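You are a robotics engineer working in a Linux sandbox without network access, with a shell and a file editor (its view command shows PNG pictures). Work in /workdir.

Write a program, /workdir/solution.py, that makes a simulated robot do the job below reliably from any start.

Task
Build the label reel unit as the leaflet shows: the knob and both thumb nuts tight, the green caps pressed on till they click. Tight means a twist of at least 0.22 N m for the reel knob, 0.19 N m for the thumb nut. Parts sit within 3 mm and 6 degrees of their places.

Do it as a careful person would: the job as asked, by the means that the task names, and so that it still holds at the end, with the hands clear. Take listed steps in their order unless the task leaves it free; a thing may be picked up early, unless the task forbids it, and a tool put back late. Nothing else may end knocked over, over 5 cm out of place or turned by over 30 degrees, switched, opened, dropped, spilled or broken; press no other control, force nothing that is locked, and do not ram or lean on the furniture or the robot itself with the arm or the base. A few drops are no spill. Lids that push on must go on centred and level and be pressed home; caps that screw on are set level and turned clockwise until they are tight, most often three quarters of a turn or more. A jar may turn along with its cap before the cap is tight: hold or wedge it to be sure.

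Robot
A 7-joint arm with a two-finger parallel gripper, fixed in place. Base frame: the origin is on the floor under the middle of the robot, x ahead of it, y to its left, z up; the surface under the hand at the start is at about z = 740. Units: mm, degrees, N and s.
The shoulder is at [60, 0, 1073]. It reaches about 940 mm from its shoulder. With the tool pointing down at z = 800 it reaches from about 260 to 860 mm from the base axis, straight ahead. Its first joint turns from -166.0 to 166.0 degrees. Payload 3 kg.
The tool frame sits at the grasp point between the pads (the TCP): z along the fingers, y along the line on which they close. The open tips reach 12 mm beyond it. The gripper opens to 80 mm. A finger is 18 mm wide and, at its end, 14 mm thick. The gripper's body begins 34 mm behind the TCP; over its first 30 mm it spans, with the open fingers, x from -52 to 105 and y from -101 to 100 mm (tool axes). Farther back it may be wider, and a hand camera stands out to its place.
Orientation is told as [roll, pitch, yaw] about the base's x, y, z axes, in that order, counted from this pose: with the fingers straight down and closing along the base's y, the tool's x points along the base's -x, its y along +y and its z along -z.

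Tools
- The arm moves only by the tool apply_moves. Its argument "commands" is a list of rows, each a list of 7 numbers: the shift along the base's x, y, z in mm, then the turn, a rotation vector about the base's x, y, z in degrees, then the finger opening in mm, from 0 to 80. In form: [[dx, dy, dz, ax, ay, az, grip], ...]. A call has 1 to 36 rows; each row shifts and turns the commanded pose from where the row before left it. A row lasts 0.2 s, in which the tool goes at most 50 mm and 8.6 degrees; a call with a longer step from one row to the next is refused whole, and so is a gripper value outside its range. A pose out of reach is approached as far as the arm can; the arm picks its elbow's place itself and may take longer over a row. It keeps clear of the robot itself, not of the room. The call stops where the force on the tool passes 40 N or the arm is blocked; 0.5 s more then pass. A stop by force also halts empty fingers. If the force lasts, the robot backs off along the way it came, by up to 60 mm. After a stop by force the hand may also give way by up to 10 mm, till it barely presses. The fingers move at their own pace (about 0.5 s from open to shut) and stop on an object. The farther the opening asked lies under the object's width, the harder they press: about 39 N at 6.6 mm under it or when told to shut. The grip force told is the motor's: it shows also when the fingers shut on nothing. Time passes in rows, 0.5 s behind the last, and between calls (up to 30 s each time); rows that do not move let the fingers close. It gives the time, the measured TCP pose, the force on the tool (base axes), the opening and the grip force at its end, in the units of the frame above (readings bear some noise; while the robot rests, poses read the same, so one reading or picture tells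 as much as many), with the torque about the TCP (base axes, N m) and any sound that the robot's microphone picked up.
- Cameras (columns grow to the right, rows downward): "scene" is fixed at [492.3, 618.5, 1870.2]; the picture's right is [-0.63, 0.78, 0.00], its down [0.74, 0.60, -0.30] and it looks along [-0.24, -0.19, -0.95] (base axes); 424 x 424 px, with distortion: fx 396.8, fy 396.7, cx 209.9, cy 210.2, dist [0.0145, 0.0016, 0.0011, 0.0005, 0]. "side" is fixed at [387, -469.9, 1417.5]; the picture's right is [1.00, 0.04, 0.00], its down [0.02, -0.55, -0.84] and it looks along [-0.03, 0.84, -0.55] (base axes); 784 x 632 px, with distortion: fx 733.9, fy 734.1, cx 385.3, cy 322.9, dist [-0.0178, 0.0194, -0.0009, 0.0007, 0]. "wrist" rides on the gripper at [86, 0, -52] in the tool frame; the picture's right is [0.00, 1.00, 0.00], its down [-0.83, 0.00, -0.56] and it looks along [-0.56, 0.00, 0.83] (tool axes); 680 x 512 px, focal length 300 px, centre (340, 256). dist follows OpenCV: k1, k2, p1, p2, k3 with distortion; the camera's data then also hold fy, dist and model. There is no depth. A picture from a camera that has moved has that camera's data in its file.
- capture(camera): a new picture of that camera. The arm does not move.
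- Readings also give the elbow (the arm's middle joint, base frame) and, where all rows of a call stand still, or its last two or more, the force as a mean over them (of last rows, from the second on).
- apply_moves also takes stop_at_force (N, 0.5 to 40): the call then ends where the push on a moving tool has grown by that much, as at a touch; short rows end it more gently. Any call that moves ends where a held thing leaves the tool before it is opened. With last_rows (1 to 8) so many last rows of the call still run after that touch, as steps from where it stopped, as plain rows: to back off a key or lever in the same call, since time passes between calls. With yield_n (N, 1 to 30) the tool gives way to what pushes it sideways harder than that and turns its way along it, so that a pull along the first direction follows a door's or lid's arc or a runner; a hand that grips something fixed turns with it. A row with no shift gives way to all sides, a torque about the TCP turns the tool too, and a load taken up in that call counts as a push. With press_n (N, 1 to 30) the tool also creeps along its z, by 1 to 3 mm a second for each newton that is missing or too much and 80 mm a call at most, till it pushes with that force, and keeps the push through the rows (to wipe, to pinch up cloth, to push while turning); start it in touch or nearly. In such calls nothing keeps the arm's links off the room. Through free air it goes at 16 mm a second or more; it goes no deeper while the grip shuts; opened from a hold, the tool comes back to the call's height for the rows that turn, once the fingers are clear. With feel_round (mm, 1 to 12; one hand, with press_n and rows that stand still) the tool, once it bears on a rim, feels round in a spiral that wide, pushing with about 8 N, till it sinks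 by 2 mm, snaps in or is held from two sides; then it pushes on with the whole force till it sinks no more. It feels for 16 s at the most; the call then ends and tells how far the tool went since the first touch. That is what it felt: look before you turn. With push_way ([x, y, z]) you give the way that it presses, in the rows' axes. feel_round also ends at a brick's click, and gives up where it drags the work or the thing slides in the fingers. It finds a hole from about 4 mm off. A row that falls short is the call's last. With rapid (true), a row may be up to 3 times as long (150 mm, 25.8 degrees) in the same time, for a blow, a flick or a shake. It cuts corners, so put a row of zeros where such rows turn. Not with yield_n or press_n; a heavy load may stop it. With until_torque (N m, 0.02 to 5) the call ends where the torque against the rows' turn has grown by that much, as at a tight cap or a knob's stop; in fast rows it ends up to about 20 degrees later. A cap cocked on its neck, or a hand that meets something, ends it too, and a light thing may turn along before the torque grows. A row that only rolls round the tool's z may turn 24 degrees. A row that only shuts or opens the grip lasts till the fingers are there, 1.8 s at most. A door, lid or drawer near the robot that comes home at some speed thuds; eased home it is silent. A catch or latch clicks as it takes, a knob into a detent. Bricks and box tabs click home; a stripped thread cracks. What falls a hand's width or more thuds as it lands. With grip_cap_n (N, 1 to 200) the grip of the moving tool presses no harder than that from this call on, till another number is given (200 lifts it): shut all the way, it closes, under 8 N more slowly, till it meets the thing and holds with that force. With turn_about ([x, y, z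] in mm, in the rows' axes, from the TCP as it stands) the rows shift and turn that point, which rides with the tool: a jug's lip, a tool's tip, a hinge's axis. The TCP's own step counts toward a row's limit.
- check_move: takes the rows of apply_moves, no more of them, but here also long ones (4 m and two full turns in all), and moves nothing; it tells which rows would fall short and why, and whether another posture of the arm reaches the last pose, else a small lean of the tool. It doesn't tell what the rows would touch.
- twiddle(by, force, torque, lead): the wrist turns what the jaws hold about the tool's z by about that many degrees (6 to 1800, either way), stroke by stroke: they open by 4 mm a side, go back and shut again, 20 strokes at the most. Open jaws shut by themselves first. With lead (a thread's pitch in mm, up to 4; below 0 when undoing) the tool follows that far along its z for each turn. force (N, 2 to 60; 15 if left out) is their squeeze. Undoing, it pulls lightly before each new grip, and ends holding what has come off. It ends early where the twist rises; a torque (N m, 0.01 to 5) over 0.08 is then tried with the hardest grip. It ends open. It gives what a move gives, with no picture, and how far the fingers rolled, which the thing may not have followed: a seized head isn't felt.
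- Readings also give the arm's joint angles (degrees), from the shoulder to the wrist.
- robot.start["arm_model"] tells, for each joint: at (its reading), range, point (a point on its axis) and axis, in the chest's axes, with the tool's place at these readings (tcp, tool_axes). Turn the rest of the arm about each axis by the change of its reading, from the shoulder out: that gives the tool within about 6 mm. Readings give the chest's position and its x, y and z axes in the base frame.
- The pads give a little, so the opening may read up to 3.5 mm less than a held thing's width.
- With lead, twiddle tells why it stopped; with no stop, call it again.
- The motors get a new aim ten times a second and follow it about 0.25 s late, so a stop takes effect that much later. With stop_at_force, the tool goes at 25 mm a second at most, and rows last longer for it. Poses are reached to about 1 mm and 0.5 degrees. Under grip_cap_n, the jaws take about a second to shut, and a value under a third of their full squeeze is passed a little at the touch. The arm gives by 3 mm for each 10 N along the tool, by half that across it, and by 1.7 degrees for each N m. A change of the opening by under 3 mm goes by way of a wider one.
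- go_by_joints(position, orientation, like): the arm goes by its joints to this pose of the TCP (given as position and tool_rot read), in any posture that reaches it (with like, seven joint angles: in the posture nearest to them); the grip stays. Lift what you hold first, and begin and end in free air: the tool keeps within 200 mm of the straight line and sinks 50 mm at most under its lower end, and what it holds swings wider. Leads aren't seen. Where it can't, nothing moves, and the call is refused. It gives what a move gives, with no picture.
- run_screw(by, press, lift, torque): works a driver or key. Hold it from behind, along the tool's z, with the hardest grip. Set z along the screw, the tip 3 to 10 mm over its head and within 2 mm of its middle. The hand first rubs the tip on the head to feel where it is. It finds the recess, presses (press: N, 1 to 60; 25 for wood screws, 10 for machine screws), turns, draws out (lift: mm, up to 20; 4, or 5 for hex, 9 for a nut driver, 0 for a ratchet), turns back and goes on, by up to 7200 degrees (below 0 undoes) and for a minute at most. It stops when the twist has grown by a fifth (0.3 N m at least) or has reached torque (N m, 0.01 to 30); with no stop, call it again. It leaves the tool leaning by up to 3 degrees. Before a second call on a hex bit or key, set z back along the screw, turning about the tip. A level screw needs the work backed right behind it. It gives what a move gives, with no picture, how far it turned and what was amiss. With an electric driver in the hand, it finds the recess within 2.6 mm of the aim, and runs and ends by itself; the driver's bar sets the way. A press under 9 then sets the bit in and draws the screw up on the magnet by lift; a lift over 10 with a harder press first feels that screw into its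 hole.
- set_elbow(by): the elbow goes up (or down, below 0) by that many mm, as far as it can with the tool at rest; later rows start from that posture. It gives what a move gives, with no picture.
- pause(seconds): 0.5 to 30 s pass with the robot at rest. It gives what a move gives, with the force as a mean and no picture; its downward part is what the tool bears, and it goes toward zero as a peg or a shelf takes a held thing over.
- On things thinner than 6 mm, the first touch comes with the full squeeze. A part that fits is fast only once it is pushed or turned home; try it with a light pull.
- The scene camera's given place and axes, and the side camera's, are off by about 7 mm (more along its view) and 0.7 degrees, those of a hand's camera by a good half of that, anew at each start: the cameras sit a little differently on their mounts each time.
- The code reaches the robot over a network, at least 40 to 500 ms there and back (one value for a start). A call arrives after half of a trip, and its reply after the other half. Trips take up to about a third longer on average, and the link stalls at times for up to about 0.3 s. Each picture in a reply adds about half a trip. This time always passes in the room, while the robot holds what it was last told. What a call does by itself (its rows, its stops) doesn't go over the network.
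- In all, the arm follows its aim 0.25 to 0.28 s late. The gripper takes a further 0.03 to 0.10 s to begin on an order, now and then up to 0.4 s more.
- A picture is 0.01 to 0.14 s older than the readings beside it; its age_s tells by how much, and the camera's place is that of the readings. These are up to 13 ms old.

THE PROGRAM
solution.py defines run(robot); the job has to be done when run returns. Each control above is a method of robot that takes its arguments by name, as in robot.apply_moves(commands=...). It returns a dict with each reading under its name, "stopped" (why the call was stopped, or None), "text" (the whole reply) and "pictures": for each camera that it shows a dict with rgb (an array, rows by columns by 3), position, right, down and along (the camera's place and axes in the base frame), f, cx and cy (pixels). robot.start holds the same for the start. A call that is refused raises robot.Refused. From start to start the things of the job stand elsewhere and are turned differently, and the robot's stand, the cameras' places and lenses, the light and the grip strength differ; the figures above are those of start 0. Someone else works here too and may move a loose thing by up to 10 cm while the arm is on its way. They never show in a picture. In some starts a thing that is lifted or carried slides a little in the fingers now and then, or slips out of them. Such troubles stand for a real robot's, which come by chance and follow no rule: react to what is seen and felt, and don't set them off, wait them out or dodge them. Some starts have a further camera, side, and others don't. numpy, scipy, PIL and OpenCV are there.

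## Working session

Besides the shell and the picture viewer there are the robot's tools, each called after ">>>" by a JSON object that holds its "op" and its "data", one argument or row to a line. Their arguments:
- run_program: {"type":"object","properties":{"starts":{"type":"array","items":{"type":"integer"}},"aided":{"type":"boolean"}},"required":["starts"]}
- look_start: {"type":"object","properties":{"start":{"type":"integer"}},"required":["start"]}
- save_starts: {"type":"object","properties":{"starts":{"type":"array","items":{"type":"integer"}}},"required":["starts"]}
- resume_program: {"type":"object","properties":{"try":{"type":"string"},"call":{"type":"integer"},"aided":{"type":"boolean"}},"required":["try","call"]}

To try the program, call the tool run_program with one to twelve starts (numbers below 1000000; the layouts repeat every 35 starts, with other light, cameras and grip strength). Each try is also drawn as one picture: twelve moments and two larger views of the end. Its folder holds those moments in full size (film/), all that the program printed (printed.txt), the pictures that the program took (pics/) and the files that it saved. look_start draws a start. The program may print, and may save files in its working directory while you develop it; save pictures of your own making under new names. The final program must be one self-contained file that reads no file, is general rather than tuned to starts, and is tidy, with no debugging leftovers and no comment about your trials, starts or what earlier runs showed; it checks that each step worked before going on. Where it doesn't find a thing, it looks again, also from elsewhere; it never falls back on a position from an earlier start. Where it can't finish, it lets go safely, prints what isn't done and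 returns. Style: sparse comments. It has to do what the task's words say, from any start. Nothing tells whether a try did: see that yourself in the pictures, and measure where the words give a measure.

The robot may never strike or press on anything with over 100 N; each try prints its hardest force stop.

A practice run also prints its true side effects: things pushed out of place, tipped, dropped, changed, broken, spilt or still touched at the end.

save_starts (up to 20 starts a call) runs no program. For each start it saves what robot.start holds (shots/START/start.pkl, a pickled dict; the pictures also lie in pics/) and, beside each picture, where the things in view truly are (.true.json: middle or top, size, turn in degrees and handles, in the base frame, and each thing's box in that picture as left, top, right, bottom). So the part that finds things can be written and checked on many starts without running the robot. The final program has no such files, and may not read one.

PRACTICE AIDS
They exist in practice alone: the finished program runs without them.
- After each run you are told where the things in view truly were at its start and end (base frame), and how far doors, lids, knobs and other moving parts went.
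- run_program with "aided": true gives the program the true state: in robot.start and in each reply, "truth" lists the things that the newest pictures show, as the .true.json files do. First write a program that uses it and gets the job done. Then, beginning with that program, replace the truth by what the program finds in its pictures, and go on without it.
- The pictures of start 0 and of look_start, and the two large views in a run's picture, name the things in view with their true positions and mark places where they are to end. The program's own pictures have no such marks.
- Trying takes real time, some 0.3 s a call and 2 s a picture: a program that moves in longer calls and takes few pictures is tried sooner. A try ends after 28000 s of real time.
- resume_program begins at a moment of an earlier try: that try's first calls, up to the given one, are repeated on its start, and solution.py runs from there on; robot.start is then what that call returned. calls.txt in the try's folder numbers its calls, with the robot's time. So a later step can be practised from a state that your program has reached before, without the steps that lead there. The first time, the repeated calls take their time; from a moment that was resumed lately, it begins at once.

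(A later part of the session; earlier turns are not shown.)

>>> {"op": "run_program", "data": {
  "starts": [70,71,76,77,90,72,74,86,96,97,102,103],
  "aided": true
}}

```text
start 70: the simulator could not run this start; take another

start 71: the program ran to its end; ended at 1686 s after 449 calls; force stops 0; side effects: none; picture: runs/029_start71/film.png
truly, at the start (base frame, mm): spacer collar middle [382.0, 356.0, 747.0], turned 152.0 degrees; reel flange middle [493.0, 213.0, 751.0], turned 141.0 degrees; reel flange middle [289.0, 395.0, 751.0], turned -150.0 degrees; small label roll middle [353.0, 507.0, 770.0], turned -127.0 degrees; label sensor middle [468.0, 664.0, 763.0], turned -111.0 degrees; drive roller middle [888.0, 117.0, 772.0], turned 163.0 degrees; pressure roller middle [529.0, 70.0, 772.0], turned -19.0 degrees; guide roller middle [731.0, 86.0, 772.0], turned -135.0 degrees; guide roller middle [876.0, 240.0, 772.0], turned -144.0 degrees; bearing bar middle [627.0, -33.0, 747.0], turned -47.0 degrees; reel knob middle [435.0, 533.0, 750.0], turned 168.0 degrees; thumb nut middle [698.0, -134.0, 748.0], turned 59.0 degrees; thumb nut middle [361.0, 244.0, 748.0], turned 42.0 degrees; shaft cap middle [713.0, 337.0, 748.0], turned -176.0 degrees; shaft cap middle [449.0, 133.0, 748.0], turned 7.0 degrees; small parts tray middle [683.0, 44.0, 744.0], turned -45.0 degrees
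truly, at the end (base frame, mm): spacer collar middle [519.0, 371.0, 767.0], turned -171.0 degrees; reel flange middle [520.0, 370.0, 849.0], turned 162.0 degrees; reel flange middle [519.0, 371.0, 785.0], turned -165.0 degrees; small label roll middle [520.0, 372.0, 808.0], turned -143.0 degrees; label sensor middle [475.0, 312.0, 783.0], turned -45.0 degrees; drive roller middle [573.0, 247.0, 794.0], turned -70.0 degrees; pressure roller middle [591.0, 228.0, 794.0], turned 108.0 degrees; guide roller middle [615.0, 317.0, 794.0], turned -112.0 degrees; guide roller middle [664.0, 267.0, 794.0], turned -107.0 degrees; bearing bar middle [581.0, 237.0, 835.0], turned -45.0 degrees; reel knob middle [519.0, 371.0, 870.0], turned 133.0 degrees; thumb nut middle [616.0, 203.0, 850.0], turned 87.0 degrees; thumb nut middle [547.0, 272.0, 850.0], turned 18.0 degrees; shaft cap middle [664.0, 268.0, 835.0], turned -162.0 degrees; shaft cap middle [614.0, 317.0, 835.0], turned -1.0 degrees; roller tray middle [770.0, 134.0, 750.0], turned -45.0 degrees

start 76: the simulator could not run this start; take another

start 77: the program ran to its end; ended at 1867 s after 479 calls; force stops 0; side effects: none; picture: runs/029_start77/film.png
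truly, at the start (base frame, mm): spacer collar middle [665.0, 204.0, 747.0], turned -125.0 degrees; reel flange middle [487.0, 416.0, 751.0], turned -163.0 degrees; reel flange middle [478.0, 569.0, 751.0], turned 58.0 degrees; small label roll middle [653.0, 426.0, 770.0], turned 95.0 degrees; label sensor middle [435.0, 269.0, 763.0], turned 81.0 degrees; drive roller middle [381.0, 202.0, 772.0], turned 39.0 degrees; pressure roller middle [652.0, -20.0, 772.0], turned -10.0 degrees; guide roller middle [412.0, 110.0, 772.0], turned -29.0 degrees; guide roller middle [415.0, 152.0, 772.0], turned 43.0 degrees; bearing bar middle [370.0, 342.0, 747.0], turned 112.0 degrees; reel knob middle [710.0, 557.0, 750.0], turned -169.0 degrees; thumb nut middle [738.0, -10.0, 748.0], turned 120.0 degrees; thumb nut middle [753.0, -107.0, 748.0], turned -144.0 degrees; shaft cap middle [528.0, -212.0, 748.0], turned -16.0 degrees; shaft cap middle [473.0, 40.0, 753.0], turned 161.0 degrees; small parts tray middle [499.0, -56.0, 744.0], turned -88.0 degrees
truly, at the end (base frame, mm): spacer collar middle [579.0, 295.0, 767.0], turned -110.0 degrees; reel flange middle [579.0, 295.0, 785.0], turned 151.0 degrees; reel flange middle [579.0, 295.0, 849.0], turned 5.0 degrees; small label roll middle [579.0, 295.0, 808.0], turned 57.0 degrees; label sensor middle [506.0, 285.0, 783.0], turned 90.0 degrees; drive roller middle [530.0, 169.0, 794.0], turned 69.0 degrees; pressure roller middle [529.0, 144.0, 794.0], turned 78.0 degrees; guide roller middle [609.0, 190.0, 794.0], turned -96.0 degrees; guide roller middle [609.0, 120.0, 794.0], turned 20.0 degrees; bearing bar middle [528.0, 157.0, 835.0], turned 90.0 degrees; reel knob middle [579.0, 295.0, 870.0], turned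 123.0 degrees; thumb nut middle [529.0, 108.0, 850.0], turned 49.0 degrees; thumb nut middle [529.0, 205.0, 850.0], turned -169.0 degrees; shaft cap middle [609.0, 190.0, 835.0], turned -16.0 degrees; shaft cap middle [609.0, 120.0, 835.0], turned 123.0 degrees; small parts tray middle [499.0, -56.0, 744.0], turned -88.0 degrees

start 90: the simulator could not run this start; take another

start 72: the simulator could not run this start; take another

start 74: the simulator could not run this start; take another

start 86: the program ran to its end; ended at 2185 s after 623 calls; force stops 0; side effects: none; picture: runs/029_start86/film.png
truly, at the start (base frame, mm): spacer collar middle [281.0, 590.0, 747.0], turned 17.0 degrees; reel flange middle [366.0, 527.0, 751.0], turned 137.0 degrees; reel flange middle [167.0, 526.0, 751.0], turned 26.0 degrees; small label roll middle [443.0, 716.0, 770.0], turned -16.0 degrees; label sensor middle [430.0, 612.0, 763.0], turned -1.0 degrees; drive roller middle [759.0, 129.0, 777.0], turned -117.0 degrees; pressure roller middle [529.0, 195.0, 772.0], turned -56.0 degrees; guide roller middle [788.0, 176.0, 772.0], turned 125.0 degrees; guide roller middle [895.0, 309.0, 772.0], turned 12.0 degrees; bearing bar middle [501.0, 313.0, 747.0], turned 148.0 degrees; reel knob middle [317.0, 713.0, 750.0], turned -67.0 degrees; thumb nut middle [648.0, 501.0, 748.0], turned -38.0 degrees; thumb nut middle [684.0, 40.0, 748.0], turned -7.0 degrees; shaft cap middle [614.0, 520.0, 748.0], turned 138.0 degrees; shaft cap middle [604.0, 152.0, 748.0], turned 44.0 degrees
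truly, at the end (base frame, mm): spacer collar middle [519.0, 512.0, 767.0], turned -6.0 degrees; reel flange middle [519.0, 512.0, 785.0], turned 121.0 degrees; reel flange middle [518.0, 512.0, 849.0], turned -3.0 degrees; small label roll middle [520.0, 512.0, 808.0], turned -31.0 degrees; label sensor middle [475.0, 453.0, 783.0], turned -44.0 degrees; drive roller middle [572.0, 387.0, 794.0], turned -170.0 degrees; pressure roller middle [590.0, 369.0, 794.0], turned 56.0 degrees; guide roller middle [614.0, 459.0, 794.0], turned 137.0 degrees; guide roller middle [664.0, 409.0, 794.0], turned 139.0 degrees; bearing bar middle [581.0, 379.0, 835.0], turned 135.0 degrees; reel knob middle [519.0, 512.0, 870.0], turned -112.0 degrees; thumb nut middle [547.0, 413.0, 850.0], turned -68.0 degrees; thumb nut middle [616.0, 344.0, 850.0], turned 2.0 degrees; shaft cap middle [664.0, 409.0, 835.0], turned 142.0 degrees; shaft cap middle [614.0, 459.0, 835.0], turned 163.0 degrees; roller tray middle [770.0, 275.0, 750.0], turned -45.0 degrees

start 96: the simulator could not run this start; take another

start 97: the simulator could not run this start; take another

start 102: the program ran to its end; ended at 2071 s after 600 calls; force stops 0; side effects: none; picture: runs/029_start102/film.png
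truly, at the start (base frame, mm): spacer collar middle [422.0, 562.0, 747.0], turned 57.0 degrees; reel flange middle [219.0, 407.0, 751.0], turned -121.0 degrees; reel flange middle [145.0, 538.0, 751.0], turned 145.0 degrees; small label roll middle [214.0, 633.0, 770.0], turned -130.0 degrees; label sensor middle [294.0, 308.0, 763.0], turned -175.0 degrees; drive roller middle [703.0, 306.0, 772.0], turned 82.0 degrees; pressure roller middle [548.0, 461.0, 772.0], turned -92.0 degrees; guide roller middle [803.0, 87.0, 772.0], turned 43.0 degrees; guide roller middle [375.0, 180.0, 772.0], turned -56.0 degrees; bearing bar middle [426.0, 286.0, 747.0], turned 131.0 degrees; reel knob middle [316.0, 557.0, 750.0], turned -91.0 degrees; thumb nut middle [860.0, 102.0, 748.0], turned -21.0 degrees; thumb nut middle [793.0, 299.0, 748.0], turned 124.0 degrees; shaft cap middle [613.0, 404.0, 748.0], turned 76.0 degrees; shaft cap middle [463.0, 98.0, 748.0], turned 142.0 degrees
truly, at the end (base frame, mm): spacer collar middle [448.0, 442.0, 767.0], turned 39.0 degrees; reel flange middle [448.0, 441.0, 785.0], turned -144.0 degrees; reel flange middle [448.0, 442.0, 849.0], turned 107.0 degrees; small label roll middle [448.0, 442.0, 808.0], turned -160.0 degrees; label sensor middle [404.0, 383.0, 783.0], turned 135.0 degrees; drive roller middle [501.0, 317.0, 794.0], turned -165.0 degrees; pressure roller middle [520.0, 299.0, 794.0], turned -31.0 degrees; guide roller middle [593.0, 338.0, 794.0], turned 81.0 degrees; guide roller middle [544.0, 388.0, 794.0], turned 64.0 degrees; bearing bar middle [510.0, 308.0, 835.0], turned -45.0 degrees; reel knob middle [448.0, 441.0, 870.0], turned -148.0 degrees; thumb nut middle [545.0, 274.0, 850.0], turned -6.0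 degrees; thumb nut middle [477.0, 342.0, 850.0], turned 42.0 degrees; shaft cap middle [593.0, 339.0, 835.0], turned 76.0 degrees; shaft cap middle [544.0, 388.0, 835.0], turned 158.0 degrees; roller tray middle [699.0, 204.0, 750.0], turned -45.0 degrees

start 103: the simulator could not run this start; take another
```

```bash
cd /workdir; ls -d runs/029*; for d in runs/029*; do echo $d; ls $d | head -8 | tr '\n' ' '; echo; done; df -h /workdir /tmp | cat; free -g; du -sh runs
```

```text
runs/029_start102
runs/029_start103
runs/029_start70
runs/029_start71
runs/029_start72
runs/029_start74
runs/029_start76
runs/029_start77
runs/029_start86
runs/029_start90
runs/029_start96
runs/029_start97
runs/029_start102
calls.txt film film.png hands.pkl holds.pkl log.txt pics printed.txt 
runs/029_start103
hands.pkl log.txt pics printed.txt solution.py 
runs/029_start70
hands.pkl log.txt pics printed.txt solution.py 
runs/029_start71
calls.txt film film.png hands.pkl holds.pkl log.txt pics printed.txt 
runs/029_start72
hands.pkl log.txt pics printed.txt solution.py 
runs/029_start74
hands.pkl log.txt pics printed.txt solution.py 
runs/029_start76
hands.pkl log.txt pics printed.txt solution.py 
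runs/029_start77
calls.txt film film.png hands.pkl holds.pkl log.txt pics printed.txt 
runs/029_start86
calls.txt film film.png hands.pkl holds.pkl log.txt pics printed.txt 
runs/029_start90
hands.pkl log.txt pics printed.txt solution.py 
runs/029_start96
hands.pkl log.txt pics printed.txt solution.py 
runs/029_start97
hands.pkl log.txt pics printed.txt solution.py 
Filesystem      Size  Used Avail Use% Mounted on
/dev/vda        252G  6.1G   76G   8% /
/dev/vda        252G  6.1G   76G   8% /
               total        used        free      shared  buff/cache   available
Mem:               3           0           3           0           0           3
Swap:              0           0           0
4.5G	runs
```

```bash
cd /workdir/dev; cat sum.sh; ./sum.sh 029 | cut -c1-200 | head -80
```

```text
#!/bin/bash
for d in /workdir/runs/$1*; do echo "### $(basename $d) $(cat $d/printed.txt | cut -c1-200)"; grep -E "aside|TROUBLE|SLIPPED|MISSED|SLID|NOT THERE|gone\?|push|neighbour|examined|wring|ALL DONE|set down|quick|Error|limit|crack|thud|pop" $d/log.txt | sed -E 's/(wring [0-9.]+) .*\| ([0-9.]+).*/\1 grip \2/' | cut -c1-${W:-125}; done
### 029_start102 
37|69|111 == aside bearing bar [18.7 -110.1 -13.0]
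48|105|118   set down [-305.7 107.1 -5.0] pitch 0.00 roll 82.70 lean 0.10
58|138|119   gone? bearing bar [395.3 642.8 747.2] 0.23 1.00
192|678|140   wring 0.35 grip 21.20
367|1196|171   examined 0.87 [398.0 645.4 747.9] axis [0.0 0.0 10.0] TRUE err [1.0 1.4 0.9] tilt 0 vs 0
455|1578|181   wring 0.23 grip 20.90
481|1641|181   quick turns
493|1673|185   set down [420.0 -5.0 -5.5] pitch -4.00 roll 0.23 lean 0.90
572|2004|189   wring 0.27 grip 21.40
598|2066|189   quick turns
600|2070|189 ALL DONE
### 029_start103 
### 029_start70 
### 029_start71 
176|616|219   wring 0.39 grip 38.80
395|1402|248   wring 0.30 grip 39.20
446|1678|251   wring 0.29 grip 38.80
449|1686|251 ALL DONE
### 029_start72 
### 029_start74 
### 029_start76 
### 029_start77 
134|389|120   set down [-255.0 70.0 -1.5] pitch -24.00 roll -25.60 lean 1.00
194|710|125   wring 0.35 grip 41.50
422|1560|156   wring 0.31 grip 42.40
476|1860|160   wring 0.32 grip 41.70
479|1867|160 ALL DONE
### 029_start86 
37|72|116 == aside bearing bar [53.0 -138.4 -13.0]
48|106|120   set down [39.7 -182.4 -4.9] pitch 10.00 roll -112.72 lean 0.20
56|135|121 == aside thumb nut [24.1 98.3 -11.5]
67|173|129   set down [-130.1 -172.8 -1.2] pitch 0.00 roll -10.20 lean 0.20
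74|198|130 == aside shaft cap [-13.8 87.6 -11.8]
85|228|133   set down [-230.1 -179.7 -2.8] pitch 0.00 roll 1.75 lean 0.10
227|803|153   wring 0.34 grip 20.50
286|990|163   set down [-230.3 20.3 25.5] pitch -10.00 roll 29.60 lean 0.40
500|1742|186   wring 0.27 grip 20.10
526|1808|186   quick turns
595|2114|190   wring 0.23 grip 20.10
621|2180|190   quick turns
623|2185|190 ALL DONE
### 029_start90 
### 029_start96 
### 029_start97 
```

```bash
cd /workdir/runs; for s in 70 72 74 76 90 96 97 103; do d=029_start$s; echo "## $s pics: $(ls $d/pics | wc -l) printed: $(cat $d/printed.txt | tail -3)"; tail -2 $d/log.txt | cut -c1-200; ls -la --time-style=full-iso $d/log.txt $d/pics | tail -1; done; dmesg 2>/dev/null | tail -20; cat /workdir/dev/devlog.py | head -60
```

```text
## 70 pics: 30 printed: 
37|65|17   find reel flange 0.93 0.93 [178.7 588.5 750.9] 
37|65|20   find reel flange 0.86 0.86 [-16.2 601.9 750.9] 
-rw-r--r-- 1 agent agent 445155 1970-01-01 00:00:00.000000000 +0000 048_wrist.png
## 72 pics: 30 printed: 
7|15|6 plate 0.70 0.67
20|45|8 plate [384.3 483.0 760.6] -44.96 mount [0.3 1.3 -2.4 0.2 0.0 0.4] 0.81
-rw-r--r-- 1 agent agent 437381 1970-01-01 00:00:00.000000000 +0000 049_wrist.png
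## 74 pics: 30 printed: 
37|65|17   find reel flange 0.83 0.83 [787.8 163.4 750.9] 
37|65|20   find reel flange 0.80 0.80 [526.3 100.0 750.9] 
-rw-r--r-- 1 agent agent 422612 1970-01-01 00:00:00.000000000 +0000 048_wrist.png
## 76 pics: 30 printed: 
6|12|6 plate 0.68 0.70
19|42|8 plate [526.0 271.8 759.6] -45.36 mount [-7.2 0.1 -0.2 -0.1 -0.3 -0.0] 0.79
-rw-r--r-- 1 agent agent 420849 1970-01-01 00:00:00.000000000 +0000 048_wrist.png
## 90 pics: 30 printed: 
37|64|17   find reel flange 0.83 0.83 [25.8 591.0 750.8] 
37|64|20   find reel flange 0.83 0.83 [318.2 709.1 750.8] 
-rw-r--r-- 1 agent agent 427376 1970-01-01 00:00:00.000000000 +0000 047_wrist.png
## 96 pics: 30 printed: 
37|69|52   find reel flange 0.88 0.88 [299.0 526.8 750.9] 
37|69|54   find reel flange 0.87 0.87 [399.3 698.1 750.9] 
-rw-r--r-- 1 agent agent 459243 1970-01-01 00:00:00.000000000 +0000 048_wrist.png
## 97 pics: 30 printed: 
37|68|17   find reel flange 0.88 0.88 [25.7 631.9 751.3] 
37|68|20   find reel flange 0.88 0.88 [188.8 722.3 751.3] 
-rw-r--r-- 1 agent agent 496329 1970-01-01 00:00:00.000000000 +0000 048_wrist.png
## 103 pics: 30 printed: 
17|38|6   elbow [11.5 26.1 32.9 108.0 -22.4 43.7 -155.6] [0.3 -0.6 0.7]
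20|46|8 plate [526.0 413.0 759.8] -45.06 mount [-4.7 3.1 7.8 0.1 -0.3 0.2] 0.83
-rw-r--r-- 1 agent agent 468295 1970-01-01 00:00:00.000000000 +0000 049_wrist.png
import pickle,time,traceback
_LOG=[None]; _ARM=[None]; _CALLS=[0]
def _f(x):
    if isinstance(x,(np.ndarray,list,tuple)) and len(x) and not isinstance(x[0],str): return '['+' '.join(f'{v:.1f}' for v in np.ravel(x))+']'
    if isinstance(x,(float,np.floating)): return f'{x:.2f}'
    return str(x)
def log(*a):
    if _LOG[0] is None: _LOG[0]=open('log.txt','w')
    print(f'{_CALLS[0]}|{_ARM[0].reply["t"]:.0f}|{time.process_time():.0f}' if _ARM[0] else '',*map(_f,a),file=_LOG[0],flush=True)
def state(job,tag):
    r=job.arm.reply
    known=('stopped','text','t','position','tool_rot','force','moment','width','finger_force','joint angles','elbow','chest position','chest axes','pictures','mean force','truth',"joints allow a turn about the tool's z of",'stops so far')
    log(tag,'tcp',job.bench.plate.inward(job.arm.hand.origin),'F',job.arm.force,'Mz',r['moment'][2],'w',r['width'],r['finger_force'],(r['stopped'] or '')[:70],*[f'{k}:{r[k]}'[:200] for k in r if k not in known and not k.startswith('stopped in')])
class Counted:
    def __init__(s,robot): s._r=robot; s.start=robot.start; s.Refused=robot.Refused
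    def __getattr__(s,n):
        f=getattr(s._r,n)
        def g(**k):
            _CALLS[0]+=1; return f(**k)
        return g
_VIEWS=[]
def keep(view):
    _VIEWS.append((_CALLS[0],view.hand.origin,view.hand.axes,view.opening))
    pickle.dump(_VIEWS,open('hands.pkl','wb'))
def snapshot(job):
    b=job.bench
    pickle.dump(dict(plate=(b.plate.origin,b.plate.axes),mount=job.arm.mount,colour=b.colour,heights=b.fixed.heights.astype(np.float16),top=b.top,bare=b.bare.astype(np.float16),
      parts=[(p.kind.name,p.frame.origin,p.frame.axes,p.fitted) for p in b.parts]),open(f'state{_CALLS[0]}.pkl','wb'))
_HOLDS=[]
def keep_hold(kind,held):
    _HOLDS.append((_CALLS[0],kind.name,held.origin.copy(),held.axes.copy())); pickle.dump(_HOLDS,open('holds.pkl','wb'))
def told(arm,kind,frame):
    ts=[t for t in (getattr(arm,'truth',None) or []) if t['name'].endswith(kind.name)]
    if not ts: return ''
    t=min(ts,key=lambda t:np.linalg.norm(frame.outward(kind.middle)-t['centre']))
    return f"TRUE err {_f(frame.outward(kind.middle)-t['centre'])} tilt {t.get('tilt')} vs {angle_between(frame.axes[:,2],UP):.0f}"
```

```bash
cd /workdir/dev; uptime; cat src/50_bench.py; sed -n 172,231p src/40_parts.py; cat dbg.py | head -50
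```

```text
 07:55:26 up 13:14,  0 users,  load average: 0.05, 0.09, 1.42
class Relief:
    """How high things stand over each spot of the bench, as a map in the plate's frame."""
    LOW, HIGH, CELL = np.array([-640.0, -420.0]), np.array([860.0, 560.0]), 2.0

    def __init__(self, plate, heights):
        self.plate, self.heights, self.widened = plate, heights, {}

    def cells(self, points):
        return (self.plate.inward(points)[..., :2] - self.LOW) / self.CELL

    def add(self, corners):
        outline = cv2.convexHull((self.cells(corners) * 16).astype(np.int32))
        mask = cv2.fillConvexPoly(np.zeros(self.heights.shape, np.uint8), outline, 1, shift=4)
        self.raise_to(corners[:, 2].max(), mask > 0)

    def raise_to(self, heights, where=True):
        np.maximum(self.heights, heights, out=self.heights, where=where)
        self.widened = {}

    def under(self, points, margin=0):
        """The greatest height within margin of each point."""
        if margin not in self.widened:
            size = 2 * int(margin / self.CELL) + 1
            self.widened[margin] = cv2.dilate(self.heights, cv2.getStructuringElement(cv2.MORPH_ELLIPSE, (size, size)))
        i, j = np.moveaxis(np.rint(self.cells(points)).astype(int), -1, 0)
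        return self.widened[margin][np.clip(j, 0, self.heights.shape[0] - 1), np.clip(i, 0, self.heights.shape[1] - 1)]

    def clearance(self, points, margin):
        return (points[..., 2] - self.under(points, margin)).min(-1)

    def add_part(self, kind, frame):
        for solid in kind.solids:
            self.add(frame.outward(solid.corners()))

    def hides(self, points, eye):
        path = points[:, None] + np.arange(5.0, 200.0, 3.0)[:, None] * unit(eye - points)[:, None]
        return ((self.under(path) > path[..., 2] + 3) & (path[..., 2] < eye[2])).any(1)


class Bench:
    """What is known of the bench: the plate, what stands round it, and the parts."""
    AREA = ((-450.0, -280.0), (600.0, 380.0))
    TRAY_FLOOR, TRAY_RIM, PEG_TOP, CLUTTER = 5.0, 8.5, 21.0, 45.0

    def __init__(self, plate, views):
        self.plate, self.z, self.parts, self.unit = plate, plate.origin[2] - PLATE_HEIGHT, [], []
        self.colour = self.own_colour(views)
        for view in views:
            view.classify(self.colour)
        self.grid = plate.outward(ground_grid(Relief.LOW, Relief.HIGH, Relief.CELL, -PLATE_HEIGHT))
        self.fixed = Relief(plate, np.full(self.grid.shape[:2], self.z, np.float32))
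        self.bare, self.seen = self.mosaic(views, "bench", 0.0)
        self.top = np.zeros(self.bare.shape, np.uint8)
        cv2.fillConvexPoly(self.top, cv2.convexHull(cv2.findNonZero(cv2.erode(
            (self.bare > 0.8).astype(np.uint8), np.ones((5, 5), np.uint8)))), 1)
        self.add_plate()
        self.leaflet = self.add_leaflet()
        self.add_trays(views)

    def own_colour(self, views):
        """The commonest colour round the plate, as logarithms of red, green and blue."""
        spots = ground_grid((-380, -230), (400, 100), 8.0, -PLATE_HEIGHT).reshape(-1, 3)
        spots = self.plate.outward(spots[(np.abs(spots[:, :2]) > np.add(PLATE_HALF, 20)).any(1)])
        logs = np.log(np.concatenate([view.sample(view.linear, view.project(spots))[view.shows(view.project(spots))]
                                      for view in views]) + 0.002)
        hues, alike = logs - logs[:, 1:2], np.ones(len(logs), bool)
        for _ in range(4):
            alike = np.abs(hues - np.median(hues[alike], axis=0)).max(1) < 0.15
        return np.median(hues[alike], axis=0) + np.median(logs[alike, 1])

    def mosaic(self, views, colour, height):
        """The most that any view shows of a colour at each spot, and how many views show the spot."""
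        most, count = np.zeros(self.grid.shape[:2], np.float32), np.zeros(self.grid.shape[:2], int)
        for view in views:
            pixels = view.project(self.grid + height * UP)
            shown = view.shows(pixels)
            most = np.maximum(most, view.sample(view.colours[colour], pixels) * shown)
            count += shown
        return most, count

    def add_plate(self):
        solids = [block(2 * PLATE_HALF[0], 2 * PLATE_HALF[1], -8, 0), cylinder(6, 0, SPINDLE_TOP, middle=SPINDLE)]
        solids += [block(26, 20, -20, -4, (x, y)) for x in (-105, 105) for y in (-80, 80)]
        solids += [cylinder(4, 0, SHAFT_TOP, middle=place) for place in SHAFTS]
        solids += [cylinder(6, 0, POST_TOP, middle=place) for place in POSTS]
        solids += [cylinder(3, 0, STUD_TOP, middle=place) for place in POSTS]
        solids += [cylinder(3, 0, PIN_TOP, middle=place) for place in PINS]
        for solid in solids:
            self.fixed.add(self.plate.outward(solid.corners()))

    def add_leaflet(self):
        def paint(x, y):
            inside = (np.abs(x) < 214) & (y > 0)
            return np.where(inside, -1.0 * (y < 24), 1.0 * ((np.abs(x) < 234) & (y > -16) & (y < 24)))

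        score, foot = best_match(np.where(self.seen > 0, self.bare, 0.5), self.grid, paint, 245, np.arange(-30, 31, 1.5))
        if score < 0.15:
            return None
        x, y, _ = np.moveaxis(foot.inward(self.grid), -1, 0)
        heights = np.clip(y + 2.5, 0, 156) * np.tan(np.radians(60)) * (np.abs(x) < 218) * (y < 300)
        self.fixed.raise_to(self.z + heights)
        return foot

    def add_trays(self, views):
        blue, _ = self.mosaic(views, "tray", 6.0)
        blue *= 1 - self.mosaic(views, "bench", 6.0)[0]
        self.trays = []
        for length, width, pegs in ((220, 70, ()), (212, 62, (-78, -26, 26, 78))):
            def paint(x, y):
                return 1.0 * ((np.abs(x) < length / 2) & (np.abs(y) < width / 2))

            score, tray = best_match(blue, self.grid, paint, 125, np.arange(-90, 90, 6))
            if score < 0.5:
                continue
            _, tray = best_match(blue, self.grid, paint, 125, tray.yaw - self.plate.yaw + np.arange(-4, 4.1, 1))
            self.trays.append(tray)
            blue[paint(*np.moveaxis(tray.inward(self.grid)[..., :2], -1, 0)) > 0] = 0
            solids = [block(length, width, 0, self.TRAY_FLOOR)]
            solids += [block(length, 4, 0, self.TRAY_RIM, (0, side * (width / 2 - 2))) for side in (-1, 1)]
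            solids += [block(4, width, 0, self.TRAY_RIM, (side * (length / 2 - 2), 0)) for side in (-1, 1)]
            solids += [cylinder(4, 0, self.PEG_TOP, middle=(x, 0)) for x in pegs]
            for solid in solids:
                self.fixed.add(tray.outward(solid.corners()))

    def add_clutter(self):
        """Whatever else covers the bench counts as a low obstacle."""
        known = self.relief().under(self.grid, 14) > self.z + 1
        other = ((self.bare < 0.3) & (self.seen > 0) & (self.top > 0) & ~known).astype(np.uint8)
        other = cv2.morphologyEx(other, cv2.MORPH_OPEN, np.ones((15, 15), np.uint8))
        self.fixed.raise_to(self.z + self.CLUTTER, other > 0)

    def relief(self, *without, bare=False):
        """The bench with the parts on it, or with nothing but the parts."""
        relief = Relief(self.plate, np.full_like(self.fixed.heights, self.z) if bare else self.fixed.heights.copy())
        for part in self.parts:
            if part not in without:
                relief.add_part(part.kind, part.frame)
        return relief

    def covers(self, points):
        """Whether the bench top lies under these points."""
        i, j = np.moveaxis(np.rint(self.fixed.cells(points)).astype(int), -1, 0)
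        return self.top[np.clip(j, 0, self.top.shape[0] - 1), np.clip(i, 0, self.top.shape[1] - 1)] > 0

    def floor(self, spots):
        """The height of the bench, tray or plate at these spots."""
        heights = self.fixed.under(spots)
        return np.where(heights < self.z + PLATE_HEIGHT - 1, np.minimum(heights, self.z + self.TRAY_FLOOR),
                        self.z + PLATE_HEIGHT)

    @staticmethod
    def sureness(kind, frame, views, share, relief):
        score, weight = colour_match(kind, frame, views, np.zeros((1, 3)), 2.0, relief)
        return (score[0] + share) / 2 * min(1.0, weight[0] / 0.6) * (score[0] > 0.3)

    def settle(self, kind, frame, views, relief):
        """Refines a rough place of a part, keeping its height and lean: (how sure it is, frame)."""
        shifts = ground_grid((-4.5, -4.5), (5, 5), 1.5, 0.0).reshape(-1, 3)
        spins = not (kind.round and abs(frame.axes[2, 2]) > 0.95)
        trials = []
        for angle in (-4, 0, 4) if spins else (0,):
            trial = kind.about(frame.outward(kind.middle), turn("z", angle) @ frame.axes)
            scores, _ = colour_match(kind, trial, views, shifts, 1.5)
            trials.append((scores.max(), Frame(trial.origin + shifts[scores.argmax()], trial.axes)))
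        frame = max(trials, key=lambda trial: trial[0])[1]
        freedom = np.diag([3.0, 3.0, 0.0, 0.0, 0.0, 8.0])[[True, True, False, False, False, spins]]
        frame, share = fit_edges(kind, frame, views, freedom, (3.0, 2.0, 1.5), relief)
        return self.sureness(kind, frame, views, share, relief), frame

    def identify(self, part, views):
        """Works out how the part lies, from close views of it: (how sure it is, frame)."""
        kind, relief = part.kind, self.relief(part)
        place = np.array([*part.middle[:2], self.floor(part.middle[None])[0]])
        shifts = ground_grid((-15, -15), (16, 16), 3.0, 0.0).reshape(-1, 3)
        rough = []
        for axes in kind.attitudes((0, 14, 38, 65, 90) + ((115, 150, 180) if len(kind.solids) > 1 else ())):
            frame = kind.resting(place, axes)
            scores, _ = colour_match(kind, frame, views, shifts, 2.0, relief)
            rough.append((scores.max(), frame.outward(kind.middle) + shifts[scores.argmax()], axes))
        rough.sort(key=lambda entry: -entry[0])
        flips = [np.eye(3)] if kind.two_way else [np.eye(3), turn("y", 180)]
        found = []
        for (_, middle, axes), flip in itertools.product(rough[:5] + [next(r for r in rough if r[2][2, 2] > 0.999)], flips):
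            freedom = np.diag([3.0, 3.0, 2.0, 8.0, 8.0, 8.0])
            frame, share = fit_edges(kind, kind.about(middle, axes @ flip), views, freedom, (6, 4, 2.5, 1.5), relief)
            sure = self.sureness(kind, frame, views, share, relief) + 0.3 * mark_match(kind, frame, views)
            corners = frame.outward(kind.corners)
            sure -= 0.03 * max(self.z - 2 - corners[:, 2].min(), 0)
            flat = kind.squared(frame.axes, UP)
            unsupported = len(kind.solids) == 1 and np.ptp(relief.under(frame.outward(kind.skin), 4)) < 1
            if angle_between(flat[2], frame.axes[2]) < (25 if unsupported else 5):
                sure, frame = sure + (0.06 if flat[2, 2] > 0.9 else 0.02), kind.about(frame.outward(kind.middle), flat)
            found.append((sure, frame))
        log("  identify", sorted({(round(float(s), 2), round(angle_between(f.axes[:, 2], UP))) for s, f in found}, reverse=True)[:6].__repr__())  #dev
        sure, frame = max(found, key=lambda entry: entry[0])
        if kind.two_way and frame.axes[2, 2] < 0:
            frame = kind.about(frame.outward(kind.middle), frame.axes @ turn("y", 180))
        return sure, frame

    def search(self, kind, views, fallen, near, without):
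        """The likeliest place of a part of this kind that is not yet known: (how sure it is, frame)."""
        relief, others = self.relief(without), self.relief(without, bare=True)
        stances = kind.attitudes([0] if not fallen else [20] if kind is FLANGE else [90])
        spots = self.plate.outward(ground_grid(*self.AREA, 3.0, -PLATE_HEIGHT).reshape(-1, 3))
        if near is not None:
            spots = spots[np.linalg.norm((spots - near[0])[:, :2], axis=1) < near[1]]

        def free(places):
            room = self.covers(places) & (others.under(places, 5) < self.z + 4.5)
            return room & (self.fixed.under(places) < self.z + (PLATE_HEIGHT + 0.5 if near else self.TRAY_RIM + 1))

        spots = spots[free(spots)]
        spots[:, 2] = self.floor(spots)
        lift = kind.resting(np.zeros(3), stances[0]).outward(kind.middle)
        votes, shown = [], []
        for view in views:
            pixels = view.project(spots + lift)
            shown.append(view.shows(pixels))
            votes.append(view.sample(cv2.blur(view.colours[kind.colour], (7, 7)), pixels) * shown[-1])
        likely = np.sum(votes, 0) > np.maximum(0.45 * np.sum(shown, 0), 0.3)
        spots, shown = spots[likely], np.array(shown)[:, likely]
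        _, tiles = np.unique(spots[:, :2] // 48, axis=0, return_inverse=True)
        rough = []
        for tile in np.unique(tiles):
            here = tiles.ravel() == tile
            middle = spots[here].mean(0)
            chosen = [view for view, sees in zip(views, shown) if sees[here].mean() > 0.5]
            chosen = sorted(chosen, key=lambda view: np.linalg.norm(view.camera.origin - middle))[:4]
            best = (0.2, None, None)
            for axes in stances if chosen else ():
                frame = kind.resting(middle, axes)
                scores, weights = colour_match(kind, frame, chosen, spots[here] - middle, 2.5)
                scores *= np.minimum(1.0, 0.7 + 0.15 * weights)
                if scores.max() > best[0]:
                    best = (scores.max(), Frame(frame.origin + spots[here][scores.argmax()] - middle, axes), chosen)
            if best[1] is not None:
                rough.append(best)
        rough.sort(key=lambda entry: -entry[0])
        found = [self.settle(kind, frame, chosen, relief) for _, frame, chosen in rough[:6]]
        found = [entry for entry in found if free(entry[1].outward([kind.middle]))[0]]
        return max(found, key=lambda entry: entry[0], default=(0.0, None))

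    def find(self, kind, views, near=None, without=None, enough=0.55):
        """The frame of a part of this kind, standing or fallen, if the views show one."""
        sure, frame = self.search(kind, views, False, near, without)
        first = sure  #dev
        if sure < 0.75:
            fallen = self.search(kind, views, True, near, without)
            sure, frame = fallen if fallen[0] > sure + 0.03 else (sure, frame)
        log("  find", kind.name, first, sure, *(() if frame is None else (frame.outward(kind.middle), "FALLEN" * int(frame.axes[2, 2] < 0.9))))  #dev
        return frame if sure > enough else None

    def follow(self, view):
        """Keeps up with the loose parts that have left their places in this view."""
        for part in self.parts:
            if part.fitted or np.linalg.norm(part.middle - view.camera.origin) > 480:
                continue
            score, weight = colour_match(part.kind, part.frame, [view], np.zeros((1, 3)), 2.0, self.relief(part))
            if weight[0] > 0.7 and score[0] > 0.7:
                part.missing = False
            elif weight[0] > 0.7 and score[0] < 0.25:
                log("  gone?", part.kind.name, part.middle, score[0], weight[0])  #dev
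                frame = self.find(part.kind, [view], (part.middle, 130), part)
                part.frame, part.missing = frame or part.frame, frame is None
                part.doubtful |= not part.upright
def colour_match(kind, frame, views, shifts, depth, relief=None):
    """For each shift of the part: how well its colour fills its outline and ends there, and in how many views."""
    total, weight = np.zeros(len(shifts)), np.zeros(len(shifts))
    for view in views:
        eye = view.camera.origin
        probes = frame.outward(kind.probes(frame.inward(eye), depth))
        pixels = view.project(probes[:, None] + shifts[None, :, None])
        shown = view.shows(pixels).all(0)
        if relief is not None:
            shown &= ~relief.hides(probes[0], eye) & ~relief.hides(probes[1], eye)
        inside, outside, core = view.sample(view.colours[kind.colour], pixels)
        share = np.where(shown.mean(1) > 0.4, shown.mean(1), 0)
        total += share * ((0.6 * inside + 0.4 * core - outside) * shown).sum(1) / np.maximum(shown.sum(1), 1)
        weight += share
    return total / np.maximum(weight, 0.3), weight


def mark_match(kind, frame, views):
    """How clearly the part's dark openings show where they should; below 0 if they do not."""
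    votes = []
    for view, (point, normal, radius) in itertools.product(views, kind.marks):
        point, normal = frame.outward(point), frame.axes @ normal
        ring = radius * circle(12) @ np.linalg.svd([normal])[2][[1, 2, 0]]
        inner, outer = view.project(point + 0.5 * ring), view.project(point + 1.5 * ring)
        if angle_between(view.camera.origin - point, normal) < 68 and view.shows(outer).all():
            darker = np.percentile(view.sample(view.light, outer), 15) - view.sample(view.light, inner).mean()
            votes.append(np.clip(darker, 0, 0.6) - 0.2)
    return np.mean(votes) if votes else 0.0


def fit_edges(kind, frame, views, freedom, reaches, relief=None):
    """Fits the part to the edges. Each row of freedom is a shift and turn that costs as much as a small miss."""
    def moved(start, amounts):
        change = amounts @ freedom
        axes = Rotation.from_rotvec(change[3:], degrees=True).as_matrix() @ start.axes
        return kind.about(start.outward(kind.middle) + change[:3], axes)

    start, amounts, share = frame, np.zeros(len(freedom)), 0.0
    for reach in reaches:
        sightings, expected = [], 0
        for view in views:
            points, tangents, ways = kind.edges(frame.inward(view.camera.origin), 2.0, False)
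            pixels, across = view.edge_directions(frame.outward(points), tangents @ frame.axes.T, ways @ frame.axes.T)
            edges, found, visible = view.find_edges(pixels, across, reach)
            if relief is not None:
                visible &= ~relief.hides(frame.outward(points), view.camera.origin)
            found &= visible
            sightings.append((view, points[found], edges[found], across[found]))
            expected += visible.sum()

        def misses(trial):
            place = moved(start, trial)
            gaps = [((edges - view.project(place.outward(points))) * across).sum(1)
                    for view, points, edges, across in sightings]
            return np.concatenate(gaps + [0.3 * trial])

        fit = least_squares(misses, amounts, loss="soft_l1", f_scale=0.4, max_nfev=10)
        amounts, frame = fit.x, moved(start, fit.x)
        share = (np.abs(fit.fun[:-len(amounts)]) < 1.0).sum() / max(expected, 15)
    return frame, share
exec(open('/workdir/dev/load.py').read()); exec(open('/workdir/dev/devlog.py').read())
import json
np.set_printoptions(suppress=True,linewidth=200,precision=2)
def log(*a): print(*map(_f,a))
_s=open('/workdir/dev/x3.py').read(); exec(_s[:_s.index('def put(')])
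class Run:
    def __init__(s,name,state=None):
        s.dir=glob.glob(f'/workdir/runs/{name}*')[0]; s.hands=pickle.load(open(s.dir+'/hands.pkl','rb'))
        s.pics=sorted(glob.glob(s.dir+'/pics/*_wrist.png'),key=lambda f:int(os.path.basename(f).split('_')[0]))[1:]
        s.states={int(os.path.basename(f)[5:-4]):f for f in glob.glob(s.dir+'/state*.pkl')}
        s.arm=type('A',(),{})(); s.bench=None
        if s.states: restore(s,s.states[min(s.states)])
    def at(s,call): restore(s,s.states[max(k for k in s.states if k<=call)]); return s.bench
    def view(s,call):
        k=max(i for i,h in enumerate(s.hands) if h[0]<=call); f=s.pics[k]; _,o,a,w=s.hands[k]
        j=json.load(open(f[:-4]+'.json')); j=j.get('camera',j)
        pic=dict(j,rgb=cv2.imread(f)[...,::-1]); v=View(pic,Frame(o,a),w)
        if s.bench is not None: v.camera=v.corrected(s.arm.mount); v.classify(s.bench.colour)
        return v
def draw(v,items=(),gamma=.8,scale=1):
    im=cv2.resize((255*(v.rgb[...,::-1]/255.)**gamma).astype(np.uint8),None,fx=scale,fy=scale,interpolation=cv2.INTER_CUBIC)
    for kind,f in items:
        p,_,_=kind.edges(f.inward(v.camera.origin),2.5,False)
        for q in (v.project(f.outward(p))+.5)*scale-.5: cv2.circle(im,tuple((q*16).astype(int)),10,(255,0,255),-1,cv2.LINE_AA,4)
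    return im
def show(ims,n=3): cv2.imwrite('/workdir/dev/t.png',tile(list(ims),n))
```

```bash
cd /workdir/dev; cat src/10_view.py src/20_plate.py; head -24 ../runs/029_start71/log.txt | cut -c1-120
```

```text
def hand_boxes(opening):
    """The hand as boxes (low corner, high corner) in the tool frame, fingers first."""
    half = opening / 2
    boxes = []
    for side in (-1, 1):
        for width, inner, outer, back, front in ((9, 0, 14, -8, 12), (10, 8, 21, -16, -8), (11, 8, 26, -34, -16)):
            y0, y1 = sorted((side * (half + inner), side * (half + outer)))
            boxes.append(((-width, y0, back), (width, y1, front)))
    boxes += [((-21, -102, -50), (21, 102, -34)), ((-27, -103, -80), (27, 103, -50)),
              ((-33, -103, -125), (33, 103, -80)), ((-53, -17, -80), (-25, 17, -41)),
              ((69, -15, -84), (106, 15, -45)), ((25, -10, -106), (80, 10, -68)),
              ((-46, -46, -290), (46, 46, -110))]
    return np.array(boxes, float)


def box_corners(box):
    return np.array(list(itertools.product(*np.transpose(box))))


@functools.lru_cache(None)
def hand_points(opening):
    """Points all over the fingers, and all over the rest of the hand, in the tool frame."""
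    def skin(box, spacing):
        lines = [np.linspace(low, high, int((high - low) / spacing) + 2) for low, high in box.T]
        points = np.stack(np.meshgrid(*lines), axis=-1).reshape(-1, 3)
        return points[((points == box[0]) | (points == box[1])).any(1)]

    boxes = hand_boxes(opening)
    return np.concatenate([skin(box, 6) for box in boxes[:6]]), np.concatenate([skin(box, 16) for box in boxes[6:]])


class View:
    """A picture with its camera; hand and opening are given for the wrist camera."""
    DECODE = ((np.arange(256) / 255.0) ** 2.2).astype(np.float32)

    def __init__(self, picture, hand=None, opening=80.0):
        self.rgb = np.asarray(picture["rgb"], np.uint8)
        origin = picture["position"] if hand is None else hand.outward(LENS)
        self.given = Frame(origin, np.array([picture[k] for k in ("right", "down", "along")]).T)
        self.camera = self.given
        self.focal = np.array([picture["f"], picture.get("fy", picture["f"])])
        self.centre = np.array([picture["cx"], picture["cy"]]) - 0.5
        self.distortion = picture.get("dist")
        self.hand, self.opening = hand, opening
        self.colours = {}

    def corrected(self, mount):
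        return self.given.carry(Frame(mount[:3], Rotation.from_rotvec(mount[3:], degrees=True).as_matrix()))

    def linear(self):
        return self.DECODE[self.rgb]

    def unhidden(self):
        mask = np.ones(self.rgb.shape[:2], np.uint8)
        if self.hand is not None:
            mask[-22:] = 0
            for box in hand_boxes(self.opening)[:6]:
                outline = cv2.convexHull(self.project(self.hand.outward(box_corners(box))).astype(np.int32))
                cv2.fillConvexPoly(mask, outline, 0)
        return cv2.erode(mask, np.ones((7, 7), np.uint8)).astype(np.float32)

    def classify(self, bench_colour):
        """Makes a soft map for each colour, judged against the bench's own colour and brightness."""
        logs = np.log(cv2.GaussianBlur(self.linear, (0, 0), 0.7) + 0.002) - bench_colour.astype(np.float32)
        red, blue, light = logs[..., 0] - logs[..., 1], logs[..., 2] - logs[..., 1], logs.mean(2)

        def within(values, low, high, soft):
            return np.clip(np.minimum(values - low, high - values) / soft + 0.5, 0, 1)

        bench = within(red, -0.2, 0.19, 0.1) * within(blue, -0.22, 0.22, 0.15)
        if (bench > 0.8).sum() > 5000:
            light = light - np.clip(np.median(light[bench > 0.8]), -0.6, 0.6)
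        neutral = within(red, 0.2, 0.75, 0.1) * within(blue, -0.4, 0.55, 0.15)
        olive = within(red, -0.05, 0.62, 0.1) * within(blue, -1.9, -0.25, 0.15)
        glare = within(self.linear[..., :2].min(2), 0.8, 9, 0.1)
        self.light = light
        self.colours = {
            "bench": bench,
            "tray": within(red, -0.5, 0.25, 0.1) * within(blue, 0.55, 1.3, 0.15),
            "grey": np.maximum(neutral * within(light, -0.9, 9, 0.4), glare),
            "cream": np.maximum(neutral * within(light, -1.1, 9, 0.4), olive),
            "black": within(red, 0.12, 0.8, 0.15) * within(blue, -0.25, 0.6, 0.15) * within(light, -9, -1.65, 0.7),
            "yellow": np.maximum(within(red, 0.28, 1.5, 0.2) * within(blue, -9, -0.35, 0.25), glare),
            "orange": within(red, 1.25, 9, 0.4) * within(blue, -9, 0.15, 0.3),
            "red": within(red, 1.25, 9, 0.4) * within(blue, -0.1, 1.35, 0.3),
            "blue": within(red, -0.7, 0.4, 0.15) * within(blue + 0.8 * red, 1.1, 9, 0.2),
            "green": within(red, -9, -0.45, 0.25) * within(blue, -9, -0.22, 0.25),
        }

    def project(self, points, camera=None):
        local = (camera or self.camera).inward(points)
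        flat = np.clip(local[..., :2] / np.maximum(local[..., 2:], 1.0), -5, 5)
        if self.distortion is not None:
            square = np.minimum((flat ** 2).sum(-1, keepdims=True), 1.0)
            flat = flat * (1 + self.distortion[0] * square + self.distortion[1] * square ** 2)
        return flat * self.focal + self.centre

    @staticmethod
    def sample(image, pixels):
        pixels = np.asarray(pixels, np.float32)
        count = pixels.size // 2
        table = np.zeros((count // 256 + 1, 256, 2), np.float32)
        table.reshape(-1, 2)[:count] = pixels.reshape(-1, 2)
        values = cv2.remap(image, table, None, cv2.INTER_LINEAR, borderMode=cv2.BORDER_CONSTANT)
        return values.reshape((-1,) + image.shape[2:])[:count].reshape(pixels.shape[:-1] + image.shape[2:])

    def shows(self, pixels):
        return self.sample(self.unhidden, pixels) > 0.99

    def edge_directions(self, points, tangents, outward):
        pixels = self.project(points)
        along = unit(self.project(points + 0.1 * tangents) - pixels)
        across = along[:, ::-1] * [1, -1]
        flip = ((self.project(points + 0.1 * outward) - pixels) * across).sum(1) < 0
        across[flip] *= -1
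        return pixels, across

    def find_edges(self, pixels, across, reach, sign=None):
        """Finds the edge near each pixel; sign tells where it must get brighter (1) or darker (-1)."""
        steps = np.arange(-reach - 1.5, reach + 1.6, 0.25)
        line = pixels[:, None] + steps[None, :, None] * across[:, None]
        along = across[:, None, ::-1] * [0.7, -0.7]
        profile = sum(self.sample(self.linear, line + k * along) for k in (-1, 0, 1)) / 3
        steps, rows = steps[3:-3], np.arange(len(pixels))
        change = profile[:, 6:] - profile[:, :-6]
        level = profile[:, 6:] + profile[:, :-6] + 0.01
        slope = np.linalg.norm(change, axis=2) / np.sqrt(3)
        contrast = np.linalg.norm(change / level, axis=2) / np.sqrt(3)
        if sign is not None:
            contrast = contrast * (change.mean(2) * sign[:, None] >= 0)
        best = np.argmax(contrast * np.exp(-0.5 * (steps / (1.2 * reach)) ** 2), axis=1)
        near = np.abs(steps[None] - steps[best, None]) <= 1.0
        peak = np.argmax(slope * near, axis=1)
        weight = np.maximum(slope - 0.5 * slope[rows, peak, None], 0) * (np.abs(steps[None] - steps[peak, None]) <= 1.5)
        offset = (weight * steps).sum(1) / (weight.sum(1) + 1e-12)
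        visible = self.shows(line[:, [0, -1]]).all(1)
        found = visible & (contrast[rows, best] > 0.07) & (np.abs(offset) < reach)
        return pixels + offset[:, None] * across, found, visible
def ground_grid(low, high, cell, z):
    x, y = np.meshgrid(np.arange(low[0], high[0], cell), np.arange(low[1], high[1], cell))
    return np.stack([x, y, np.full_like(x, z)], axis=-1)


def best_match(cues, grid, paint, radius, yaws):
    """Slides the pattern paint(x, y) over cues laid out on grid: (score, frame) of its best place."""
    step = grid[0, 1] - grid[0, 0]
    half = int(radius / np.linalg.norm(step))
    patch = ground_grid((-half, -half), (half + 1, half + 1), 1.0, 0.0) * np.linalg.norm(step)
    cues = (cues + np.random.default_rng(0).normal(0, 0.05, cues.shape)).astype(np.float32)
    best = (0.0, None)
    for yaw in yaws:
        x, y, _ = np.moveaxis(patch @ turn("z", yaw), -1, 0)
        scores = cv2.matchTemplate(cues, paint(x, y).astype(np.float32), cv2.TM_CCOEFF_NORMED)
        _, score, _, (i, j) = cv2.minMaxLoc(scores)
        if score > best[0]:
            best = (score, level_frame(*grid[j + half, i + half], yaw + bearing(step)))
    return best


def match_plate(view, middle, span, cell, step):
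    """Best match of the dark plate with its white label within span of middle: (score, frame)."""
    def paint(x, y):
        dark = -1.3 * ((np.abs(x) < PLATE_HALF[0]) & (np.abs(y) < PLATE_HALF[1]))
        label = (x > LABEL[0]) & (x < LABEL[1]) & (y > LABEL[2]) & (y < LABEL[3])
        return np.dstack([np.where(label, 2.0, dark), dark])

    grid = ground_grid(np.subtract(middle[:2], span + 175), np.add(middle[:2], span + 175), cell, BENCH_Z + PLATE_HEIGHT)
    pixels = view.project(grid)
    shown = view.shows(pixels)
    if shown.sum() * cell ** 2 < 200 ** 2:
        return 0.0, None
    logs = np.log(view.sample(cv2.GaussianBlur(view.linear, (0, 0), 0.7), pixels) + 0.003)
    cues = np.dstack([logs.mean(2), 3 * (logs[..., 1] - logs[..., 0])])
    cues = np.clip(cues - np.median(cues[shown], axis=0), -1.5, 1.5) * shown[..., None]
    return best_match(cues, grid, paint, 175, np.arange(0, 360, step))


def plate_edges(eye):
    """Edge points of the bare plate seen from eye: points, tangents, outward ways, signs."""
    rows = []

    def line(start, end, outward, sign, count):
        start, end = np.array(start, float), np.array(end, float)
        for t in np.linspace(0, 1, count + 2)[1:-1]:
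            rows.append([*(start + t * (end - start)), *unit(end - start), *outward, sign])

    def shaft(place, radius, low, high, count):
        foot = np.array([*place, 0.0])
        towards = (eye - foot) * [1, 1, 0]
        share = min(radius / np.linalg.norm(towards), 0.99)
        for side in (-1, 1):
            outward = unit(towards) * share + side * np.cross(UP, unit(towards)) * np.sqrt(1 - share ** 2)
            line(foot + radius * outward + low * UP, foot + radius * outward + high * UP, outward, 0, count)

    x, y = PLATE_HALF
    for side in (-1, 1):
        if side * eye[0] < x - 10:
            line((side * x, -y, -1.2), (side * x, y, -1.2), (side, 0, 0), 1, 20)
        if side * eye[1] < y - 10:
            line((-x, side * y, -1.2), (x, side * y, -1.2), (0, side, 0), 1, 30)
    for side, x, y in ((-1, LABEL[0], LABEL[2]), (1, LABEL[1], LABEL[3])):
        line((LABEL[0], y, 0.2), (LABEL[1], y, 0.2), (0, side, 0), -1, 20)
        line((x, LABEL[2], 0.2), (x, LABEL[3], 0.2), (side, 0, 0), -1, 5)
    for place in SHAFTS:
        foot = np.array([*place, 0.0])
        for outward in circle(12):
            height = 0.0 if outward @ (eye - foot) > 0 else 2.6
            rows.append([*(foot + 6.5 * outward + height * UP), *np.cross(UP, outward), *outward, -1])
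        shaft(place, 3.9, 45, 72, 6)
    for place in POSTS:
        shaft(place, 5.95, 15, 65, 10)
        shaft(place, 2.95, 75, 93, 5)
    shaft(SPINDLE, 5.9, 50, 95, 16)
    rows = np.array(rows)
    return rows[:, :3], rows[:, 3:6], rows[:, 6:9], rows[:, 9]


def fit_plate(views, plate, mount, reaches):
    """Fits the plate's place and the wrist camera's mount to the edges; also gives the share that fit."""
    values = np.array([*plate.origin, plate.yaw, *mount])
    stiffness = np.array([0.1, 0.1, 0.1, 1.0, 1.0, 1.0]) * (1 if len(views) > 2 else 30)
    for reach in reaches:
        plate, sightings, expected = level_frame(*values[:4]), [], 0
        for view in views:
            view.camera = view.corrected(values[4:])
            points, tangents, outward, sign = plate_edges(plate.inward(view.camera.origin))
            pixels, across = view.edge_directions(plate.outward(points), tangents @ plate.axes.T, outward @ plate.axes.T)
            edges, found, visible = view.find_edges(pixels, across, reach, sign)
            sightings.append((view, points[found], edges[found], across[found]))
            expected += visible.sum()

        def misses(trial):
            frame = level_frame(*trial[:4])
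            gaps = [((edges - view.project(frame.outward(points), view.corrected(trial[4:]))) * across).sum(1)
                    for view, points, edges, across in sightings]
            return np.concatenate(gaps + [trial[4:] * stiffness])

        fit = least_squares(misses, values, loss="soft_l1", f_scale=0.3, max_nfev=15)
        values = fit.x
    for view in views:
        view.camera = view.corrected(values[4:])
    return level_frame(*values[:4]), values[4:], (np.abs(fit.fun[:-6]) < 0.7).sum() / max(expected, 100)
6|11|6 plate 0.72 0.73
19|40|8 plate [561.6 306.8 760.4] -45.43 mount [-5.2 -0.9 3.3 0.0 0.1 0.0] 0.82
37|68|54   find reel flange 0.95 0.95 [492.8 213.2 751.4] 
37|68|130   find reel flange 0.75 0.75 [289.9 395.8 751.4] 
37|68|151   find bearing bar 0.81 0.81 [626.2 -33.9 747.4] 
37|68|172   find label roll 0.75 0.75 [354.4 508.1 770.4] 
37|68|174   find label sensor 0.86 0.86 [469.9 664.8 763.4] 
37|68|176   find drive roller 0.73 0.73 [886.9 114.5 772.4] 
37|68|176   find pressure roller 0.79 0.79 [528.2 70.3 772.4] 
37|68|178   find guide roller 0.85 0.85 [874.9 237.8 772.4] 
37|68|193   find guide roller 0.73 0.73 [730.9 84.7 772.4] 
37|68|194   find reel knob 0.78 0.78 [436.7 532.5 750.9] 
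37|68|195   find spacer collar 0.75 0.75 [382.7 357.2 747.4] 
37|68|195   find thumb nut 0.76 0.76 [360.9 244.6 748.9] 
37|68|197   find thumb nut 0.73 0.73 [697.1 -135.7 748.9] 
37|68|198   find shaft cap 0.92 0.92 [447.9 133.9 748.6] 
37|68|198   find shaft cap 0.82 0.82 [713.2 335.9 748.6] 
37|68|200 == spacer collar
40|73|201   plan 0.67 [-161.5 -92.1 -5.0] pitch 0.00 roll -40.43 42.02
43|82|202   near 0.96 1.00 [-0.2 -0.4 0.0] -0.00
47|94|202   grip 25.20 of 26.02 26.70 at [1.2 -0.8 0.3] j [46, 28, 1, 138, -2, 14, 42]
51|104|203   hold 0.92 [-0.0 0.0 -0.3] 0.48 0.92 
52|110|203   centred [-0.5 -0.5 -0.2]
53|114|203   centred [0.7 -0.1 -0.4]
```

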